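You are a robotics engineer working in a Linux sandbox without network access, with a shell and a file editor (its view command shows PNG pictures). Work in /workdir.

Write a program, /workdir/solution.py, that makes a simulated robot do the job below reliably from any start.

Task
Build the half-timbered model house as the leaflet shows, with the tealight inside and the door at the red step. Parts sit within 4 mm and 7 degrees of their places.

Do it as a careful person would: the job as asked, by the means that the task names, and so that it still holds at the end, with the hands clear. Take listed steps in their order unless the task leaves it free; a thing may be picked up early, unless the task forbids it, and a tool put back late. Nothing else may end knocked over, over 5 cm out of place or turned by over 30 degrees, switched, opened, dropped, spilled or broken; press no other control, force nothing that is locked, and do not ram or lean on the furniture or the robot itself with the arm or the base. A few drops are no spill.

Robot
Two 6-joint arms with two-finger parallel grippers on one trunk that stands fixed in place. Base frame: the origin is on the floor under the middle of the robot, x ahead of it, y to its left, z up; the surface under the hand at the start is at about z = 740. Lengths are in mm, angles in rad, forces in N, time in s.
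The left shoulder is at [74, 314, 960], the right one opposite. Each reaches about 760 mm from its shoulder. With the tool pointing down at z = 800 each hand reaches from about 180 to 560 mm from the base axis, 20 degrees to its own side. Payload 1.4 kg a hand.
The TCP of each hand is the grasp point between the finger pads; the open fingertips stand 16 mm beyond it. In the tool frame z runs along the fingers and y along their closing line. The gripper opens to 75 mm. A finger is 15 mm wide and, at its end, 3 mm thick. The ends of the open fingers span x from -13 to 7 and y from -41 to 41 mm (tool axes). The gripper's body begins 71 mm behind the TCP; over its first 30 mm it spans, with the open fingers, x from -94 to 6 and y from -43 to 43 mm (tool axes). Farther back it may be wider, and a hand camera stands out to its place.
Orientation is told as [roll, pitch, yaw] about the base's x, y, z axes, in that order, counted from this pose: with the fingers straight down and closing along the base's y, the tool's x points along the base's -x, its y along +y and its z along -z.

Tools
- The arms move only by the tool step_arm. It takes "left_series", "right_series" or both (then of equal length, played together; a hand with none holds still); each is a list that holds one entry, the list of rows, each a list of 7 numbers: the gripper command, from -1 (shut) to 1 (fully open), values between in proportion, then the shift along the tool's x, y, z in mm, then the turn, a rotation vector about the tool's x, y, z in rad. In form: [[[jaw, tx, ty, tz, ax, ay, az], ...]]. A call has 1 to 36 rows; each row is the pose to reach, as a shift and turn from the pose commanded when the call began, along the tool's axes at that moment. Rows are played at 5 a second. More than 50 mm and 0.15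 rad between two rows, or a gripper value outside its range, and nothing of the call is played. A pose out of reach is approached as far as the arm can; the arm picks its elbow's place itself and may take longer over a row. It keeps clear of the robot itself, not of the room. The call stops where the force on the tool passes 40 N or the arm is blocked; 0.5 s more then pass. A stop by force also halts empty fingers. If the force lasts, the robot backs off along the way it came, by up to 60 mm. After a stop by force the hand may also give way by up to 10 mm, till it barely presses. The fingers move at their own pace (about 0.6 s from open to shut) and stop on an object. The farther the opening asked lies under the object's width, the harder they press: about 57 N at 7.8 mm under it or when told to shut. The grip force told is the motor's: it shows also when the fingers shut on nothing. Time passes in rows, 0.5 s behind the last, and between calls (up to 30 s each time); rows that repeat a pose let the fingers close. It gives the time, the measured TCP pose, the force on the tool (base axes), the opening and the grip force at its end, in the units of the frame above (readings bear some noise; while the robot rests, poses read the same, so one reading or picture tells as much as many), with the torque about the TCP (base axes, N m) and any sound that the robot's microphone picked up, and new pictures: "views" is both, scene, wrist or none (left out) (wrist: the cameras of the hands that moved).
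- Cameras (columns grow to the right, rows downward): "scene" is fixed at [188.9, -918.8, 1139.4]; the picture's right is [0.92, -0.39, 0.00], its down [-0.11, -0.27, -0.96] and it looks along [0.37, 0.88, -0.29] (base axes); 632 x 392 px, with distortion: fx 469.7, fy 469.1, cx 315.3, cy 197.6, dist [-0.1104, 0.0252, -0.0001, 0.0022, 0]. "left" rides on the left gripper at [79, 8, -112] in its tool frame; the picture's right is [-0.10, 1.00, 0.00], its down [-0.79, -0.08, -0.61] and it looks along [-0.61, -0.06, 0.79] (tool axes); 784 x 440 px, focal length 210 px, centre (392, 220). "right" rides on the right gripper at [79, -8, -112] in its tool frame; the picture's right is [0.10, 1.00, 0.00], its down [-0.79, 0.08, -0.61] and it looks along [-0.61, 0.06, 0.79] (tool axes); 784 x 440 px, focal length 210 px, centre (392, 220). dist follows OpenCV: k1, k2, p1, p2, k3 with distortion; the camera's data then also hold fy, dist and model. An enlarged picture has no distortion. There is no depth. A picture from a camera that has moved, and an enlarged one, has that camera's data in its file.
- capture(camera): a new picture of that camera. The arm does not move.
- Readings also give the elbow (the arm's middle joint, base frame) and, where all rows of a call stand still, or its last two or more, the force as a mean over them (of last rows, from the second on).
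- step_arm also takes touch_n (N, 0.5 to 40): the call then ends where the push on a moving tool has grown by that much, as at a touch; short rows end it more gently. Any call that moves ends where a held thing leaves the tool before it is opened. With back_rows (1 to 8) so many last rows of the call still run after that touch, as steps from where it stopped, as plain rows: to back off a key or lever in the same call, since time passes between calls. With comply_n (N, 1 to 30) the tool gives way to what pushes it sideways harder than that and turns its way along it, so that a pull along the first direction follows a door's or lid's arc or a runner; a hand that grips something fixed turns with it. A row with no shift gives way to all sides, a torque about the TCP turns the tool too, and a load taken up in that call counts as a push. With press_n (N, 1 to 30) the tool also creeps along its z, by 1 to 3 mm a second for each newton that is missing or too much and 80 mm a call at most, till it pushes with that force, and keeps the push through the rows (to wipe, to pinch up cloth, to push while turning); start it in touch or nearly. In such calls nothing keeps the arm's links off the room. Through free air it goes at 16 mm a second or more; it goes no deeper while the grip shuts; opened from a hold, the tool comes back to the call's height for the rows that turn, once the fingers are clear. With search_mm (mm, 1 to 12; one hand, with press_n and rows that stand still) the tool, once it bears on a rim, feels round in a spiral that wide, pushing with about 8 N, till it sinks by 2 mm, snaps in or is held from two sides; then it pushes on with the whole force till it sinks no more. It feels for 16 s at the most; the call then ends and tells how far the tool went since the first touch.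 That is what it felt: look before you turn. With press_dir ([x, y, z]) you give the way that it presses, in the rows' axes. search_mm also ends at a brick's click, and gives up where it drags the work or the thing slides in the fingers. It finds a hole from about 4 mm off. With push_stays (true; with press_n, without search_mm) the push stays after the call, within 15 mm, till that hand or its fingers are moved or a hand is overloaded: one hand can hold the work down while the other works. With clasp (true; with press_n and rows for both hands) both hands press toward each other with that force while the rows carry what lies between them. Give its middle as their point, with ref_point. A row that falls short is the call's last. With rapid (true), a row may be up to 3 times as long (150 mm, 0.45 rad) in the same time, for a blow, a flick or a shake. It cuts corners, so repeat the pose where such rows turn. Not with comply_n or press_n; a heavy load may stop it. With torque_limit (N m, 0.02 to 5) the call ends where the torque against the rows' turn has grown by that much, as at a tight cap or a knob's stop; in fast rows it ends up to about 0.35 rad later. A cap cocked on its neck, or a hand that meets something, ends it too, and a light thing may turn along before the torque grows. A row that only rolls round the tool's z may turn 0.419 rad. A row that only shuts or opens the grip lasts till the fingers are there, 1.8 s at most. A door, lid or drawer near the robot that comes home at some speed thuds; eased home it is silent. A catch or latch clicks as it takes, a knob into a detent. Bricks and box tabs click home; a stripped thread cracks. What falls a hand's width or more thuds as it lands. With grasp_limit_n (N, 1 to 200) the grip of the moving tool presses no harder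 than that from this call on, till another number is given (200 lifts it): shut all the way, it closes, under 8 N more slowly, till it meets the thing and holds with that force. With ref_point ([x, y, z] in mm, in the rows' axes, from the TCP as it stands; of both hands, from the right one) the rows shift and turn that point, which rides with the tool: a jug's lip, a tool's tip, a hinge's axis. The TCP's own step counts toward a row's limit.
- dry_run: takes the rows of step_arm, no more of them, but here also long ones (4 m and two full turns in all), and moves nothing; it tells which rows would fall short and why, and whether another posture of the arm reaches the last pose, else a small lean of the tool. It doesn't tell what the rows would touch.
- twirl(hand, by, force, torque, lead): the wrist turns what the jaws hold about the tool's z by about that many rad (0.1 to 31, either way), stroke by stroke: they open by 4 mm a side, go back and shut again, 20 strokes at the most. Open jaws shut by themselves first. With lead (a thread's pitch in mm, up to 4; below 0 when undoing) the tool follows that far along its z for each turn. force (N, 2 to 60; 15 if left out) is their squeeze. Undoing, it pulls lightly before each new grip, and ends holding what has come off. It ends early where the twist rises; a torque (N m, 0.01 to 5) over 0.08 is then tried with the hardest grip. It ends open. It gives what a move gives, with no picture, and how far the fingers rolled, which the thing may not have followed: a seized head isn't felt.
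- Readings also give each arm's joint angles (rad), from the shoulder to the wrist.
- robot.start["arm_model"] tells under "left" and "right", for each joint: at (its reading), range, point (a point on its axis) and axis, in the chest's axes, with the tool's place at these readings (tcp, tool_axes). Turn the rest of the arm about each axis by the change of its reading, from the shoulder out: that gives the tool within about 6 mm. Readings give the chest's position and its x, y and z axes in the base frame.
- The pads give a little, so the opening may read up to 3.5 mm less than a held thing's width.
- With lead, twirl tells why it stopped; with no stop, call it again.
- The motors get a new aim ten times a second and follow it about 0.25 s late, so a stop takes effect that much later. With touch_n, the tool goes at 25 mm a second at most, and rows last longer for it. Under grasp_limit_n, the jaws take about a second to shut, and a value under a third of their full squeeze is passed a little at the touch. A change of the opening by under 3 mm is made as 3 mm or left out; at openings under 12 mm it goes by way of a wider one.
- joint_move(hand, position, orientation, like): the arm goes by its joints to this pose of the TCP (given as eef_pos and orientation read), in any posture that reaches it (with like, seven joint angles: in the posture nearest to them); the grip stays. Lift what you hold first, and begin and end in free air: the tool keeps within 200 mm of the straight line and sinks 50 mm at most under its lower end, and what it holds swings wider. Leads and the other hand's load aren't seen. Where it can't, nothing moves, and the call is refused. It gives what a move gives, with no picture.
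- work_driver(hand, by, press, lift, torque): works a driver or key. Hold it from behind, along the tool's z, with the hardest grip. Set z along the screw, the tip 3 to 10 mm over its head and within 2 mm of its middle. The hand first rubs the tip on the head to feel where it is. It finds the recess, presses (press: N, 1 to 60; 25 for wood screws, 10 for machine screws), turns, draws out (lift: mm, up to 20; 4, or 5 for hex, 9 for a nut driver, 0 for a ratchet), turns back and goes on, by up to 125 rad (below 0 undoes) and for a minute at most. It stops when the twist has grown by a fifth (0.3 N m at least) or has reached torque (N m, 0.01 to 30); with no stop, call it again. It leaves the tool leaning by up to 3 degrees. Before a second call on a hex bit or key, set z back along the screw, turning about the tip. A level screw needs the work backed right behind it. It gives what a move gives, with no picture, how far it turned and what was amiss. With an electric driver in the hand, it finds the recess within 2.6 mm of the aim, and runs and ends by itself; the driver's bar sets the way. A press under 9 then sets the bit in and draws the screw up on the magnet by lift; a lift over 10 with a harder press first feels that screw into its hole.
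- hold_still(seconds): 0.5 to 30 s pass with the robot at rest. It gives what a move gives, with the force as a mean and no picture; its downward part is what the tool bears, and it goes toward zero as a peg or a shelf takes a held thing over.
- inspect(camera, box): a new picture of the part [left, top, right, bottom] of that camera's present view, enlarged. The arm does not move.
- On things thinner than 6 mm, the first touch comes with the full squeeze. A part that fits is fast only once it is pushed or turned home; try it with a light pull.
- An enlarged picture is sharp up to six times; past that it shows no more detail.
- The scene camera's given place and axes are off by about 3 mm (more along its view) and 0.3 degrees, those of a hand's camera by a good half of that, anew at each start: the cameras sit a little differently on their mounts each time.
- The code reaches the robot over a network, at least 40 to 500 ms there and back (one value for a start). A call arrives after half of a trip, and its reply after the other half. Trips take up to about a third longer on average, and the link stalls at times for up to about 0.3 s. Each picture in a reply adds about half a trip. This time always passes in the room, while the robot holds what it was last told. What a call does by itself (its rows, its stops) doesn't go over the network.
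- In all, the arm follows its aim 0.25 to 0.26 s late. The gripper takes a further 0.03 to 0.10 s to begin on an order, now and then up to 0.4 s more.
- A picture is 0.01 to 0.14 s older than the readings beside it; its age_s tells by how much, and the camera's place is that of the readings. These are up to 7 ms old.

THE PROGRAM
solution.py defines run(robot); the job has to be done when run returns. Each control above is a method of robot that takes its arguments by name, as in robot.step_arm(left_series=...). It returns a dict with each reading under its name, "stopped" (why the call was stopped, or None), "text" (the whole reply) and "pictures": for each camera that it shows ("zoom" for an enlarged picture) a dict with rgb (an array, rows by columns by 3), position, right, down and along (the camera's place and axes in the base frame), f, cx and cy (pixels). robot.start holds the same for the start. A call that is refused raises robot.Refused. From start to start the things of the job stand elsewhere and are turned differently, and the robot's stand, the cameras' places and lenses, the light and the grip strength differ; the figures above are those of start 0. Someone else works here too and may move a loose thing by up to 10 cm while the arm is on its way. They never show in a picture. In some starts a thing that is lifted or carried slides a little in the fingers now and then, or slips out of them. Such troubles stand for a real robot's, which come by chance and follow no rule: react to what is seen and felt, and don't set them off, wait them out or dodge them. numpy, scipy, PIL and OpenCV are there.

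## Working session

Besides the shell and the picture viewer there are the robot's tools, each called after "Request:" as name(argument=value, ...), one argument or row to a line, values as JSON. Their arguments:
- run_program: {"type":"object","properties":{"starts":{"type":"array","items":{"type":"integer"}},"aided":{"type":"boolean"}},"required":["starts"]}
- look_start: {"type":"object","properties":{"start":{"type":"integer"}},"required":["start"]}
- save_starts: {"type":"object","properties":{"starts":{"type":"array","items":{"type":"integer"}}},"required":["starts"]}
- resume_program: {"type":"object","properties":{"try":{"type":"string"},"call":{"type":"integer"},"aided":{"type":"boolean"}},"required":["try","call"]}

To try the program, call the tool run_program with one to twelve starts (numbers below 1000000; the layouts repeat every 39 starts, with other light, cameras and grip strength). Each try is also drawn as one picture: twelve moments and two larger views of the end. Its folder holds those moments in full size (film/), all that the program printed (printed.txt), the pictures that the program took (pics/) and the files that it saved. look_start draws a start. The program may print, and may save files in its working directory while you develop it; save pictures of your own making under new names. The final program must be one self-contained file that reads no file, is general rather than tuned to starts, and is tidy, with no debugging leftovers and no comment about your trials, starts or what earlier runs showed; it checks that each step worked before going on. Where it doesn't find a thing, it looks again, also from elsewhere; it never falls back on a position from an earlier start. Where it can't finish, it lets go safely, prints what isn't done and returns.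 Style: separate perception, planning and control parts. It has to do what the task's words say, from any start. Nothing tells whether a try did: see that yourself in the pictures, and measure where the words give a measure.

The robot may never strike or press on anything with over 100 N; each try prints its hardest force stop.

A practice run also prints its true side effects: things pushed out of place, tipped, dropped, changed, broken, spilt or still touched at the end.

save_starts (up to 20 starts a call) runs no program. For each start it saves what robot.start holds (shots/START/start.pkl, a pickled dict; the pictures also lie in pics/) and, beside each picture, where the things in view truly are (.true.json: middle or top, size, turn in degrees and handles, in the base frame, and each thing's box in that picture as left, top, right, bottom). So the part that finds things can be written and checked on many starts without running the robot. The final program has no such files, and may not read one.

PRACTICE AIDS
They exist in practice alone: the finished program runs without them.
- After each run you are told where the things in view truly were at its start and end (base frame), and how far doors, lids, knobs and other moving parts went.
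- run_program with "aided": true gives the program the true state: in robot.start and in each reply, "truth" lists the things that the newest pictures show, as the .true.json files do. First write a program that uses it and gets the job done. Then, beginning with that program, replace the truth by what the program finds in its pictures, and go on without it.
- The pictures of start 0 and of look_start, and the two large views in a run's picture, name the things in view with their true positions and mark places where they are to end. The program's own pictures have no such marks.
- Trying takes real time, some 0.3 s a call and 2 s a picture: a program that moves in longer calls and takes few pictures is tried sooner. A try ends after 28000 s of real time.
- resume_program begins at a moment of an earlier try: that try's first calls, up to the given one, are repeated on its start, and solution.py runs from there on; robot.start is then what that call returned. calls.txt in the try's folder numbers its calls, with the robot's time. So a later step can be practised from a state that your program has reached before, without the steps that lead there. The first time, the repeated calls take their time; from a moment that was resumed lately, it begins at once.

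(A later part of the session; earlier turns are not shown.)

View /workdir/v/m1.png

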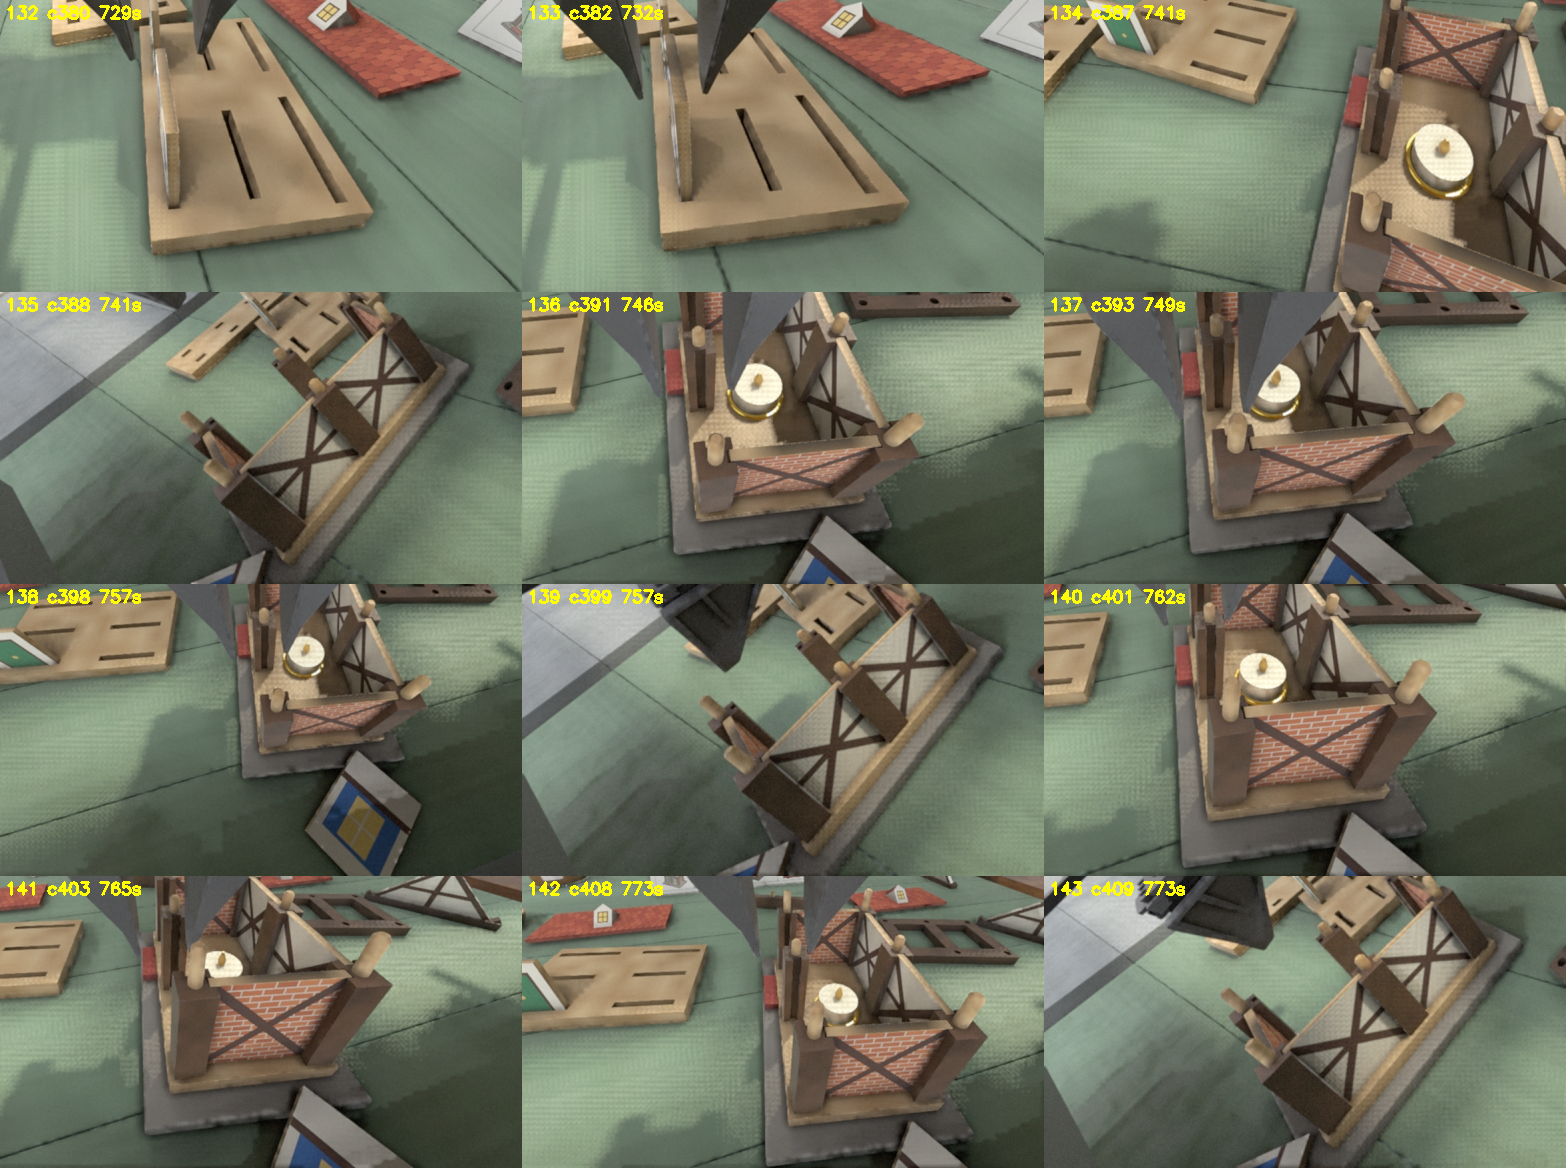

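View /workdir/v/m2.png

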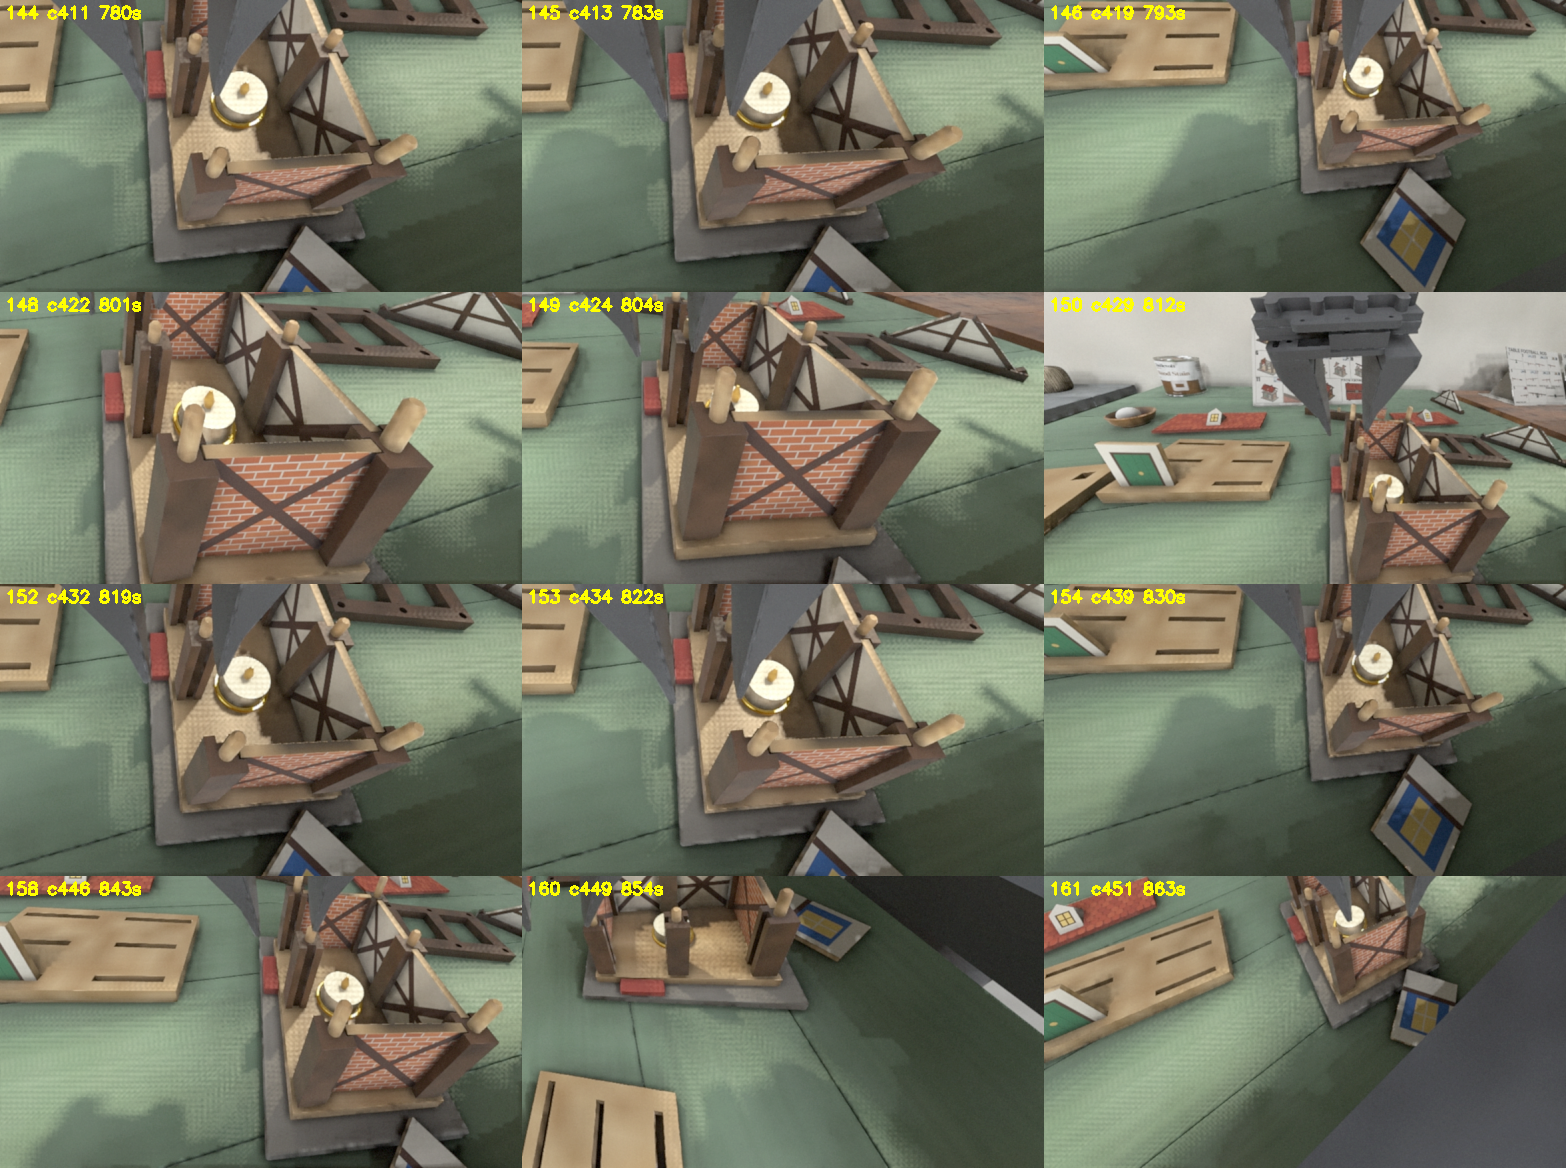

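```bash
cd /workdir && cat src/45_sight.py src/30_vision.py
```

```text
# ======================================================================
# Perception: keeping the world up to date from the hands' cameras
# ======================================================================

WORK_AREA = np.array([[110.0, -700.0], [950.0, 800.0]])
NO_FIT, POOR_FIT, GOOD_FIT, SURE_FIT, PLAIN_FIT = 0.33, 0.4, 0.5, 0.62, 0.72
GOOD_MATCH, SURE_MOVE = 0.3, 55.0
LEAST_DOUBT = spread([0.4] * 3, [0.3 * DEG] * 3)


def in_work_area(points):
    return ((points[:, :2] > WORK_AREA[0]) & (points[:, :2] < WORK_AREA[1])).all(-1)


def settled(kind, place, floors, eye):
    """The pose in which a thing rests on a height map, about where an eye sees it at another pose."""
    for _ in range(2):
        middle, points = apply(place, kind.shape.middle), apply(place, kind.hull.probes)
        levers = np.c_[np.ones(len(points)), points[:, 1] - middle[1], middle[0] - points[:, 0]]
        lows = points[:, 2] - look_up(floors, points)
        rise, *tilt = linprog([1, 0, 0], -levers, lows, bounds=[(None, None), (-0.4, 0.4), (-0.4, 0.4)]).x
        place = shifted(turned_about(place, middle, rot_exp([*tilt, 0])), rise * (eye - middle) / (eye - middle)[2])
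    return place


class View:
    """A picture from a hand's camera, with the readings that belong to it."""

    def __init__(self, picture, hand):
        self.picture, self.hand = picture, hand
        self.readings = hand.read_joints, hand.opening
        if hand.tint is None:
            hand.tint = table_tint(self.picture)

    def colours(self):
        return ColourView(self.picture, self.hand.tint)


class Sight:
    def __init__(self, world):
        self.world = world

    @contextlib.contextmanager
    def through(self, view):
        """Puts the hand where it was for this view, and gives its camera."""
        now = view.hand.read_joints, view.hand.opening
        self.world.take_readings(view.hand, *view.readings)
        yield view.hand.camera
        self.world.take_readings(view.hand, *now)

    def bodies(self, camera, without=()):
        """The robot and the known things, posed in a camera's frame."""
        back = inverse(camera.pose)
        out = [(thing.kind.shape, back @ thing.pose) for thing in self.world.things if thing not in without]
        for hand in self.world.hands:
            out += [(shape, back @ hand.pose @ place) for shape, place in hand_bodies(hand.opening, FINGER_SHADES)
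                    if shape is not CAMERA_MOUNT or camera is not hand.camera]
            out += [(LINK_BALL, back @ pose(centre)) for centre in link_balls(chain(hand.joints, hand.side)[0])[:-2]]
        return out + [(STAND, back)]

    def fit(self, view, thing, covariance=None, alone=False):
        """Fits a thing to a view, alone or with all that stands on it."""
        camera, riders = view.hand.camera, [] if alone else self.world.riders(thing)
        if covariance is None:
            covariance = 1.5 * self.world.doubt(thing, camera) + LEAST_DOUBT
        others = self.bodies(camera, [thing] + riders) + [(TABLE_TOP, inverse(camera.pose))]
        return fit_edges(view.picture, group_of(thing, riders), inverse(camera.pose) @ thing.pose, covariance, others)

    def extent(self, view, thing):
        """How many points on a thing's edges a view should show."""
        with self.through(view):
            return self.fit(view, thing).count

    def belies(self, view, thing, moved):
        """Whether a view shows a thing well where it is believed to be, and far worse at another pose."""
        with self.through(view):
            here, place = self.fit(view, thing), thing.place
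            thing.place = place @ inverse(thing.pose) @ moved
            there, thing.place = self.fit(view, thing), place
        return here.count >= 90 and here.quality > max(PLAIN_FIT, there.quality + 0.2)

    def follow(self, view, thing, leeway=None, least=GOOD_FIT, margin=0.07, alone=False, witnesses=()):
        """Measures a thing near where it is believed to be, or within some leeway unless other views belie that.

        Tells whether it is there; None if too little of it shows.
        """
        with self.through(view) as camera:
            fit = self.fit(view, thing, alone=alone)
            fewest = 90 if least >= SURE_FIT else 30
            if fit.count < fewest:
                return None
            if leeway is not None:
                wide = self.fit(view, thing, self.world.doubt(thing, camera) + leeway + LEAST_DOUBT, alone)
                if (wide.count >= fewest and wide.quality > max(fit.quality + margin, least)
                        and not any(self.belies(other, thing, camera.pose @ wide.place) for other in witnesses)):
                    self.world.loosen(thing, leeway)
                    fit = wide
                elif fit.quality > SURE_FIT and self.world.odds_of_move(thing, camera, fit, leeway) > SURE_MOVE:
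                    self.world.loosen(thing, leeway)
            if fit.quality >= least:
                self.world.absorb_fit(thing, camera, fit)
                return True
        return bool(self.world.riders(thing) and not alone and self.follow(view, thing, leeway, SURE_FIT, margin, True))

    def is_gone(self, views, thing):
        """Whether much of a thing should show in the views, and doesn't."""
        fits = []
        for view in views:
            with self.through(view):
                fits.append(self.fit(view, thing))
            if fits[-1].count >= 90 and fits[-1].quality > NO_FIT:
                return False
        return max(fit.count for fit in fits) >= 150

    def candidates(self, view, thing, templates, allowed, boards):
        with self.through(view) as camera:
            known = self.bodies(camera, [thing] + self.world.riders(thing) + boards)
            plain, house = ([(each.kind.shape, inverse(camera.pose) @ each.pose) for each in boards if each.built is built]
                            for built in (False, True))
            view.colours.aim(camera.pose, *(silhouette(view.picture, bodies, 2) for bodies in (known, plain, house)))
            return [(score, place, view, camera.pose[:3, 3]) for template in templates
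                    for score, place in view.colours.search(template, allowed)]

    def try_candidate(self, view, thing, place):
        """Fits a thing near a pose that its colours suggest; also gives the match of its colours there."""
        with self.through(view) as camera:
            self.world.reset(thing, None, place, lying_doubt(thing.kind, place))
            covariance = self.world.doubt(thing, camera)
            middle = thing.kind.shape.middle
            ray = unit(middle - apply(inverse(place), camera.pose[:3, 3]))
            across = (np.eye(3) - np.outer(ray, ray)) @ np.c_[np.eye(3), -skew(middle)]
            told = np.vstack([across / 4.0, np.r_[0, 0, 0, place[2, :3]] * thing.kind.shape.radius / 5.0])
            return self.fit(view, thing, np.linalg.inv(np.linalg.inv(covariance) + told.T @ told))

    def has_room(self, view, thing, fit):
        """Whether a thing can be where a fit puts it, without reaching into others."""
        with self.through(view) as camera:
            others = [Body(each.kind.hull, each.pose) for each in self.world.things
                      if each.known and thing not in (each, each.support) and each.support not in self.world.hands]
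            place = camera.pose @ fit.place
        if any(body.shape.depths(apply(body.back @ place, thing.kind.shape.middle)[None]).min() < 0 for body in others):
            return False
        return clearance([(thing.kind.hull, np.eye(4))], place[None], others, -5) >= -5

    def find(self, views, thing, allowed=in_work_area, boards=(), floors=None, levels=(TABLE_Z,)):
        """Searches the views for a thing on the table; gives how well it fits, or 0 if it wasn't found.

        With boards, a height map and its levels, it may also have fallen over, against something or onto something.
        """
        kind, before, group = thing.kind, (thing.support, thing.place), group_of(thing, self.world.riders(thing))
        templates = [Template(group, kind.lying(turn, level), 2 * np.pi / (len(kind.turns) if turn[2, 2] > 0.99 else 1))
                     for turn in [np.eye(3), *([*kind.falls, *kind.leanings] if boards else ())] for level in levels]
        found = [each for view in views for each in self.candidates(view, thing, templates, allowed, list(boards))]
        found.sort(key=lambda each: -each[0])
        best = (0.0,)
        for score, place, view, eye in found[:10 + len(templates)]:
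            if score < GOOD_MATCH * (0.85 if boards else 1) or score + 0.8 < best[0]:
                break
            guesses = [place @ pose(rotation=rot_z(turn)) for turn in (0, np.pi)[:1 + (kind in LOPSIDED)]]
            if boards:
                guesses += [rested for guess in guesses if gap(rested := settled(kind, guess, floors, eye), guess)[1] > 2 * DEG]
            for guess in guesses:
                fit = self.try_candidate(view, thing, guess)
                good = fit.quality > GOOD_FIT if guess[2, 2] > 0.999 else fit.quality > SURE_FIT and fit.count > 60
                if good and score + fit.quality > best[0] and self.has_room(view, thing, fit):
                    best = score + fit.quality, guess, view, fit
        if len(best) == 1:
            self.world.reset(thing, *before, ON_TABLE)
            return 0.0
        _, place, view, fit = best
        with self.through(view) as camera:
            self.world.reset(thing, None, place, lying_doubt(kind, place))
            self.world.absorb_fit(thing, camera, fit)
        for other in views:
            if other is not view:
                self.follow(other, thing, least=GOOD_FIT + 0.1)
        return fit.quality

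    def pick_turn(self, views, thing, turns):
        """Turns a thing about its own z to where it explains the most edges."""
        place, merits = thing.place, np.zeros(len(turns))
        for (number, turn), view in itertools.product(enumerate(turns), views):
            thing.place = place @ pose(rotation=rot_z(turn))
            with self.through(view):
                edges = self.fit(view, thing, spread([0.8] * 3, [1 * DEG] * 3)).edges
            merits[number] += 0 if edges is None else edges.pitch * (edges.found - 0.3).sum() / view.picture.f
        self.world.reset(thing, thing.support, place @ pose(rotation=rot_z(turns[merits.argmax()])), spread([1.5] * 3, [2 * DEG] * 3))


class Camera:
    """Takes enlarged pictures with a hand's camera."""

    def __init__(self, arm):
        self.arm, self.robot, self.world, self.hand = arm, arm.robot, arm.world, arm.hand
        self.full = Picture(self.robot.start["pictures"][self.hand.name])
        self.mount = inverse(forward(self.hand.read_joints, self.hand.side)) @ self.full.told
        self.hand.camera = self.world.add_camera(self.hand, self.mount, spread([2] * 3, [0.2 * DEG] * 3))

    def view(self, box):
        self.arm.come_to_rest()
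        picture = Picture(self.robot.inspect(camera=self.hand.name, box=[int(edge) for edge in box])["pictures"]["zoom"])
        self.world.take_readings(self.hand, joints_for(picture.told @ inverse(self.mount), self.hand.side), self.hand.opening)
        return View(picture, self.hand)

    def wide_view(self):
        width, height = self.full.size
        return self.view(np.array([0.194, 0, 0.806, 0.614]) * (width, height, width, height))

    def view_of(self, points, margin=12.0):
        """A view that just holds some points, with a margin in mm."""
        local = apply(inverse(self.hand.camera.pose), points)
        local[:, 2] = np.maximum(local[:, 2], 30)
        pixels, rims = self.full.project(local), self.full.f * margin / local[:, 2:]
        low, high = np.maximum((pixels - rims).min(0), 0), np.minimum((pixels + rims).max(0), self.full.size)
        half = self.full.size / 2 * np.clip(((high - low) / self.full.size).max(), 1 / 6, 1)
        middle = np.clip((low + high) / 2, half, self.full.size - half)
        return self.view(np.r_[middle - half, middle + half])
# ======================================================================
# Perception: fitting a known shape to the edges in a picture
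# ======================================================================

LOG_COLOURS = np.log(np.array(list(COLOURS.values()), float) + 10)
FIT_FLOOR = spread([0.12] * 3, [0.12 * DEG] * 3)  # what no picture tells better
RANGE_FLOOR = 0.005  # likewise for a distance from the camera, as a share of it


class Lens:
    """A pinhole camera; pixel coordinates count from the middle of the first pixel."""

    def __init__(self, f, centre, size):
        self.f, self.centre, self.size = f, centre, size

    def project(self, points):
        return self.f * points[..., :2] / np.maximum(points[..., 2:], 1e-3) + self.centre

    def rays(self, pixels):
        return np.c_[(pixels - self.centre) / self.f, np.ones(len(pixels))]

    def shows(self, pixels, margin=3):
        u, v = pixels[..., 0], pixels[..., 1]
        return (u > margin) & (v > margin) & (u < self.size[0] - 1 - margin) & (v < self.size[1] - 1 - margin)


class Picture(Lens):
    def __init__(self, data):
        self.rgb = np.ascontiguousarray(data["rgb"])
        super().__init__(float(data["f"]), np.array([data["cx"], data["cy"]]) - 0.5, np.array(self.rgb.shape[1::-1]))
        axes = np.c_[data["right"], data["down"], data["along"]]
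        self.told = pose(data["position"], Rotation.from_matrix(axes).as_matrix())
        self.light = cv2.GaussianBlur(self.rgb.astype(np.float32) + 10, (0, 0), 0.7)
        self.logs = np.log(self.light)


def sample(image, pixels):
    grid = np.ascontiguousarray(pixels, np.float32)
    return cv2.remap(image, grid, None, cv2.INTER_LINEAR, borderMode=cv2.BORDER_REPLICATE)


def cast_scene(scene, rays):
    """Depth and colour along camera rays, for shapes posed in the camera's frame."""
    depth = np.full(len(rays), np.inf)
    colour = np.full(len(rays), UNKNOWN)
    ways = unit(rays)
    for shape, place in scene:
        middle = apply(place, shape.middle)
        near = np.flatnonzero(middle @ middle - np.maximum(ways @ middle, 0) ** 2 < shape.radius ** 2)
        if len(near):
            reach, hit = shape.cast(inverse(place)[:3, 3], rays[near] @ place[:3, :3])
            first = reach < depth[near]
            depth[near[first]], colour[near[first]] = reach[first], hit[first]
    return depth, colour


class Edges:
    """The edge points of a group that a picture should show, and what it shows beside them."""

    def __init__(self, picture, group, place, others, count=500):
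        rows = group.outline
        sight = rows[:, :3] - inverse(place)[:3, 3]
        left, right = (sight * rows[:, 6:9]).sum(1) < 0, (sight * rows[:, 9:12]).sum(1) < 0
        sharp = (rows[:, 6:9] * rows[:, 9:12]).sum(1) < 0.85
        points = apply(place, rows[:, :3])
        keep = np.where(sharp, left | right, left ^ right) & (points[:, 2] > 25)
        keep &= picture.shows(picture.project(points))
        rows, points = rows[keep], points[keep]
        pixels = picture.project(points)
        along = picture.project(points + rows[:, 3:6] @ place[:3, :3].T * 0.1) - pixels
        lengths = np.linalg.norm(along, axis=1) * 10 * rows[:, 12]
        self.pitch = max(3.0, lengths.sum() / (2 * count))
        keep = np.diff(np.floor(np.r_[0, np.cumsum(lengths)] / self.pitch)) > 0
        rows, points, pixels, along = rows[keep], points[keep], pixels[keep], unit(along[keep])
        normals = np.c_[-along[:, 1], along[:, 0]]

        beside = np.vstack([pixels, pixels - 1.5 * normals, pixels + 1.5 * normals])
        depth, colour = cast_scene(group.posed(place) + others, picture.rays(beside))
        depth, colour = depth.reshape(3, -1), colour.reshape(3, -1)
        before, after = (points[:, 2] / depth[1:] - 1) * picture.f
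        printed = (colour[1] != colour[2]) & (np.abs(after - before) < 12)  # a print at a grazing angle tells nothing
        keep = (depth[0] > points[:, 2] - 0.4) & (printed | (np.abs(before + after) > 0.3))
        keep &= (colour[1:] != HAND).all(0)

        self.picture = picture
        self.rows, self.pixels, self.normals = rows[keep], pixels[keep], normals[keep]
        self.colours = colour[1:, keep]
        self.contrast = LOG_COLOURS[self.colours[1]] - LOG_COLOURS[self.colours[0]]
        self.contrast[(self.colours == UNKNOWN).any(0)] = 0
        points = points[keep]
        self.gradient = picture.f / points[:, 2:] * np.c_[
            self.normals, -(self.normals * points[:, :2]).sum(1) / points[:, 2]] @ place[:3, :3]
        self.jacobian = np.c_[self.gradient, np.cross(self.rows[:, :3], self.gradient)]
        self.jacobian[:, 5] *= not group.round_about_z
        self.trust = np.clip(np.linalg.norm(self.contrast, axis=1) / 0.6, 0.35, 1.0)

    def evidence(self, reach, near=False):
        """How much the picture looks like each edge, from -reach to reach pixels across it."""
        steps = np.arange(-reach - 2, reach + 3)
        line = self.pixels[:, None] + steps[:, None] * self.normals[:, None]
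        along = np.c_[self.normals[:, 1], -self.normals[:, 0]][:, None]
        profile = sum(sample(self.picture.light, line + k * along) for k in (-2.4, -1.2, 0, 1.2, 2.4))
        # A logarithm draws an edge toward its dark side, so an edge that is near gets one fixed scale.
        profile = profile / profile[:, reach - 2:reach + 7].mean(1, keepdims=True) if near else np.log(profile)
        change = profile[:, 2:] - profile[:, :-2]
        change = (change[:, :-2] + 2 * change[:, 1:-1] + change[:, 2:]) / 3

        # Shade changes brightness but not hue, so the two are judged apart.
        bright = change.mean(2)
        hue = change - bright[..., None]
        want_bright = self.contrast.mean(1)
        want_hue = self.contrast - want_bright[:, None]
        hue_size = np.linalg.norm(want_hue, axis=1)[:, None]
        hue_match = np.einsum("nkc,nc->nk", hue, unit(want_hue))
        sure = np.clip(np.abs(want_bright) / 0.6, 0, 1)[:, None]
        signed = bright * np.where(want_bright < 0, -1, 1)[:, None]
        strength = np.maximum(signed, -signed * (1 - sure))
        by_hue = np.clip(hue_size / 0.25, 0, 1)
        strength = np.maximum(strength * (1 - 0.6 * by_hue) + 2.5 * by_hue * hue_match, 0)
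        strength *= self.picture.shows(line[:, 2:-2], 1)
        return strength


def find_peaks(strength, most=4):
    """The strongest local maxima of each row: sub-pixel offsets from its middle, and merits."""
    a, b, c = strength[:, :-2], strength[:, 1:-1], strength[:, 2:]
    height = np.where((b > a) & (b >= c), b, 0)
    order = np.argsort(-height, axis=1)[:, :most]
    a, b, c, height = (np.take_along_axis(v, order, 1) for v in (a, b, c, height))
    offset = order + 1 - strength.shape[1] // 2 + 0.5 * (a - c) / np.minimum(a - 2 * b + c, -1e-6)
    merit = height ** 2 / (height ** 2 + 0.07 ** 2) * np.sqrt(height / (height[:, :1] + 1e-6))
    return np.where(height > 0, offset, 1e3), merit


def search_twist(edges, covariance, mean, rng):
    """The small motion that lays the most edges on the picture's, by a narrowing random search."""
    root = np.linalg.cholesky(covariance + 1e-12 * np.eye(6))
    sway = np.linalg.norm(edges.jacobian @ root, axis=1)
    reach = int(np.clip(3 * np.percentile(sway, 90) + 4, 6, 90))
    strength = edges.evidence(reach)
    crest = strength >= cv2.dilate(strength, np.ones((1, 5), np.uint8))
    merit = np.where(crest, strength ** 2 / (strength ** 2 + 0.1 ** 2), 0) * edges.trust[:, None]
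    pick = np.arange(0, len(merit), max(1, len(merit) // 220))
    merit, effect, start = merit[pick], edges.jacobian[pick] @ root, edges.jacobian[pick] @ mean
    sizes, axes = np.linalg.eigh(effect.T @ effect / len(pick))
    steps = np.arange(merit.shape[1])
    tries = rng.normal(size=(2500, 6)) * 1.15
    tries[0] = 0
    blur = max(1.2, np.median(sway) / 3.5)
    while True:
        field = np.zeros((len(merit), len(steps) + 2))
        for k in range(-int(2.5 * blur), int(2.5 * blur) + 1):
            moved = merit[:, np.clip(steps + k, 0, len(steps) - 1)]
            field[:, 1:-1] = np.maximum(field[:, 1:-1], moved * np.exp(-0.5 * (k / blur) ** 2))
        for _ in range(2):
            at = np.clip(np.rint(tries @ effect.T + start).astype(int) + reach + 1, 0, len(steps) + 1)
            score = field[np.arange(len(pick)), at].mean(1) - 0.004 * (tries ** 2).sum(1)
            best = tries[np.argsort(-score)[:60]]
            jitter = np.minimum(0.6 * blur / np.sqrt(np.maximum(sizes, 1e-9)), 0.45)
            tries = np.vstack([best, np.repeat(best, 14, 0) + rng.normal(size=(840, 6)) * jitter @ axes.T])
        if blur <= 1.2:
            return mean + root @ best[0]
        blur = max(1.2, blur / 1.8)


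class Fit:
    """A shape's pose in the camera's frame, with what the edges alone tell of it."""

    def __init__(self, place, edges=None, information=None, pull=None, quality=0.0):
        self.place, self.edges, self.quality = place, edges, quality
        self.information, self.pull = information, pull  # for a twist in the shape's frame
        self.count = 0 if edges is None else len(edges.pixels)

    @property
    def softened(self):
        """Its information and pull, no surer than the floors allow about the middle of what was seen."""
        middle = self.edges.rows[:, :3].mean(0)
        lever, ray = adjoint(pose(middle)), np.r_[RANGE_FLOOR * (middle - inverse(self.place)[:3, 3]), 0, 0, 0]
        soften = np.linalg.inv(np.eye(6) + self.information @ lever @ (FIT_FLOOR + np.outer(ray, ray)) @ lever.T)
        return soften @ self.information, soften @ self.pull


def fit_edges(picture, group, guess, covariance, others, start=None):
    """Refines a guessed pose in the camera's frame, where the others may hide parts of the group."""
    rng = np.random.default_rng(0)
    prior = np.linalg.inv(covariance + np.diag([1e-6] * 3 + [1e-10] * 3))
    place = guess if start is None else start

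    for stage in range(2 if start is None else 0):
        edges = Edges(picture, group, place, others)
        if len(edges.pixels) < 12:
            return Fit(guess)
        room = covariance
        if stage:
            room = np.linalg.inv(prior + edges.jacobian.T @ edges.jacobian / len(edges.pixels) / 12)
        place = place @ twist_pose(search_twist(edges, room, np.zeros(6), rng))

    for widths in ((2.5, 1.8, 1.3), (1.3, 1.0, 0.8), (0.8, 0.8, 0.8)):
        edges = Edges(picture, group, place, others)
        if len(edges.pixels) < 12:
            return Fit(guess)
        offsets, merits = find_peaks(edges.evidence(7, True))
        drift = pose_twist(inverse(guess) @ place)
        twist = np.zeros(6)
        for width in widths:
            miss = offsets - (edges.jacobian @ twist)[:, None]
            odds = merits * np.exp(-0.5 * (miss / width) ** 2)
            share = odds / (odds.sum(1, keepdims=True) + 0.12)
            weight = edges.trust * min(1.0, edges.pitch / 12) / max(0.5, width * 0.6) ** 2
            information = edges.jacobian.T @ (edges.jacobian * (weight * share.sum(1))[:, None])
            pull = edges.jacobian.T @ (weight * (share * offsets).sum(1))
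            twist = np.linalg.solve(information + prior, pull - prior @ drift)
        place = place @ twist_pose(twist)
    edges.miss, edges.match = (share * miss).sum(1) / (share.sum(1) + 1e-9), share.sum(1)
    edges.found = (merits * np.exp(-0.5 * (miss / 1.2) ** 2)).max(1)
    quality = float(edges.found @ edges.trust / edges.trust.sum())
    return Fit(place, edges, information, pull - information @ twist, quality)
```

```bash
cd /workdir && python3 dev/pics.py 031_start245 -l 88 200 | cut -c1-100 | awk '{printf "%s %s %s %s%s%s%s | ", $1,$3,$4,$5,$6,$7,$8; if (NR%3==0) print ""}'
```

```text
253    | 88 c276 536.7 [264.-432.1000.] | 89 c278 542.6 [506.375.938.]z2.1 | 
90 c280 545.7 [506.373.900.]z2.0 | 91 c286 558.2 [244.215.1040.] | 92 c287 559.3 [264.-432.1000.] | 
93 c289 563.9 [243.217.1024.] | 94 c290 565.1 [264.-432.1000.] | 95 c292 569.5 [243.218.1012.] | 
96 c293 570.7 [264.-432.1000.] | 97 c295 575.2 [244.218.1001.] | 98 c296 576.4 [264.-432.1000.] | 
99 c308 600.8 [244.218.956.]z2.1 | 100 c309 601.2 [264.-432.1000.] | 101 c311 607.3 [506.268.941.]z1.5 | 
102 c313 610.4 [506.267.900.]z1.1 | 103 c318 620.2 [275.147.1037.] | 104 c319 621.3 [264.-432.1000.] | 
105 c321 625.6 [272.151.1022.] | 106 c322 626.6 [264.-432.1000.] | 107 c324 631.1 [273.150.1011.] | 
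108 c325 632.4 [264.-432.1000.] | 109 c327 636.9 [274.150.998.]z2.9 | 110 c328 638.0 [264.-432.1000.] | 
111 c340 662.5 [272.150.956.]z1.7 | 112 c341 662.9 [264.-432.1000.] | 113 c344 671.4 [550.371.944.]z2.1 | 
114 c347 675.8 [548.373.901.]z2.0 | 115 c352 687.3 [198.126.1038.] | 116 c353 688.3 [264.-432.1000.] | 
117 c355 692.6 [196.125.1022.] | 118 c356 693.8 [264.-432.1000.] | 119 c358 698.3 [196.126.1010.] | 
120 c359 699.5 [264.-432.1000.] | 121 c361 704.2 [197.125.997.]z2.6 | 122 c362 705.5 [264.-432.1000.] | 
123 c373 727.7 [195.126.954.]z2.0 | 124 c374 728.1 [264.-432.999.] | 125 c376 733.6 [202.180.979.]z2.2 | 
126 c378 737.1 [185.180.985.]z2.2 | 127 c381 741.8 [192.171.952.]z1.9 | 128 c383 745.1 [185.179.984.]z1.8 | 
129 c384 745.6 [264.-432.999.] | 130 c387 753.3 [554.266.938.]z1.8 | 131 c391 758.9 [554.266.905.]z1.7 | 
132 c397 772.7 [254.-14.1032.] | 133 c398 773.6 [264.-432.999.] | 134 c400 777.8 [253.-13.1018.] | 
135 c401 778.8 [264.-432.999.] | 136 c403 783.1 [254.-11.1007.] | 137 c404 784.2 [264.-432.999.] | 
138 c406 788.8 [256.-14.996.]z2.6 | 139 c407 789.9 [264.-432.999.] | 140 c420 816.3 [253.-12.952.]z2.0 | 
141 c421 816.8 [265.-432.999.] | 142 c423 823.4 [183.172.947.]z2.0 | 143 c425 826.8 [180.168.904.]z1.6 | 
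144 c430 837.1 [195.126.1035.] | 145 c431 838.3 [265.-432.999.] | 146 c433 842.6 [191.131.1013.] | 
147 c434 843.6 [265.-432.999.] | 148 c436 848.1 [192.131.1002.] | 149 c437 849.1 [265.-432.999.] | 
150 c439 853.5 [192.132.990.]z2.5 | 151 c440 854.7 [265.-432.999.] | 152 c442 859.2 [194.130.980.]z2.5 | 
153 c443 860.5 [265.-432.999.] | 154 c455 885.0 [190.131.947.]z2.0 | 155 c456 885.5 [265.-432.999.] | 
156 c458 891.1 [194.210.973.]z2.1 | 157 c461 895.7 [200.199.951.]z1.9 | 158 c463 898.9 [195.209.975.]z1.7 | 
159 c464 899.4 [265.-432.999.] | 160 c466 904.2 [183.199.946.]z2.0 | 161 c468 907.5 [182.189.903.]z1.7 | 
162 c473 918.0 [194.130.1038.] | 163 c474 919.0 [265.-432.999.] | 164 c475 920.6 [194.130.1038.] | 
165 c476 921.1 [265.-432.999.] | 166 c478 928.7 [226.324.986.]z2.5 | 167 c480 933.2 [237.157.982.]z2.4 | 
168 c483 941.3 [556.264.922.]z1.7 | 169 c484 942.2 [265.-432.999.] | 170 c488 948.2 [554.267.907.]z2.6 | 
171 c489 949.2 [265.-432.999.] | 172 c492 954.9 [556.264.904.]z2.6 | 173 c493 955.9 [265.-432.999.] | 
174 c503 974.7 [554.264.931.]z1.9 | 175 c504 975.1 [265.-432.999.] | 176 c506 981.0 [321.392.817.]z2.5 | 
177 c508 983.9 [318.391.777.]z3.1 | 178 c516 1001.3 [388.398.979.]z2.5 | 179 c517 1002.0 [265.-432.999.] | 
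180 c520 1006.6 [388.396.964.]z4.5 | 181 c521 1007.3 [265.-432.999.] | 182 c525 1015.1 [386.396.956.]z4.5 | 
183 c526 1015.9 [265.-432.999.] | 184 c536 1034.8 [379.437.976.]z2.7 | 185 c537 1035.3 [265.-432.999.] | 
186 c539 1040.9 [422.270.975.]z3.3 | 187 c541 1044.1 [421.271.939.]z2.6 | 188 c548 1061.7 [338.254.982.]z2.6 | 
189 c549 1062.9 [206.-131.990.] | 190 c551 1067.4 [338.255.965.]z4.4 | 191 c552 1068.5 [206.-131.990.] | 
192 c559 1082.1 [340.255.1019.] | 193 c560 1082.5 [205.-131.989.] | 194 c565 1097.6 [535.63.972.]z2.3 | 
195 c568 1101.7 [537.62.940.]z2.1 | 196 c574 1115.0 [218.152.1077.] | 197 c575 1116.1 [274.-418.1001.] | 
198 c576 1117.9 [218.152.1077.] | 199 c577 1118.3 [274.-418.1001.] | 200 c580 1125.6 [531.170.961.]z1.6 | 
```

```bash
cd /workdir && python3 dev/pics.py 031_start245 115-126 && cp v/m.png v/m1.png && python3 dev/pics.py 031_start245 127 128 129 140 141 142 143 144 152 154 155 156 && cp v/m.png v/m2.png; sed -n 352,385p runs/031_start245/calls.txt | tr '\n' ';'
```

```text
352 687.3 s inspect;353 688.3 s inspect;354 692.3 s step_arm;355 692.6 s inspect;356 693.8 s inspect;357 698.0 s step_arm;358 698.3 s inspect;359 699.5 s inspect;360 703.9 s step_arm;361 704.2 s inspect;362 705.5 s inspect;363 709.8 s step_arm;364 712.0 s step_arm;365 714.2 s step_arm;366 716.4 s step_arm;367 718.6 s step_arm;368 720.8 s step_arm;369 723.0 s step_arm;370 724.2 s step_arm;371 725.6 s step_arm;372 727.4 s step_arm;373 727.7 s inspect;374 728.1 s inspect;375 733.3 s step_arm;376 733.6 s inspect;377 736.8 s step_arm;378 737.1 s inspect;379 740.2 s step_arm;380 741.5 s hold_still;381 741.8 s inspect;382 744.9 s step_arm;383 745.1 s inspect;384 745.6 s inspect;385 751.7 s step_arm;
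```

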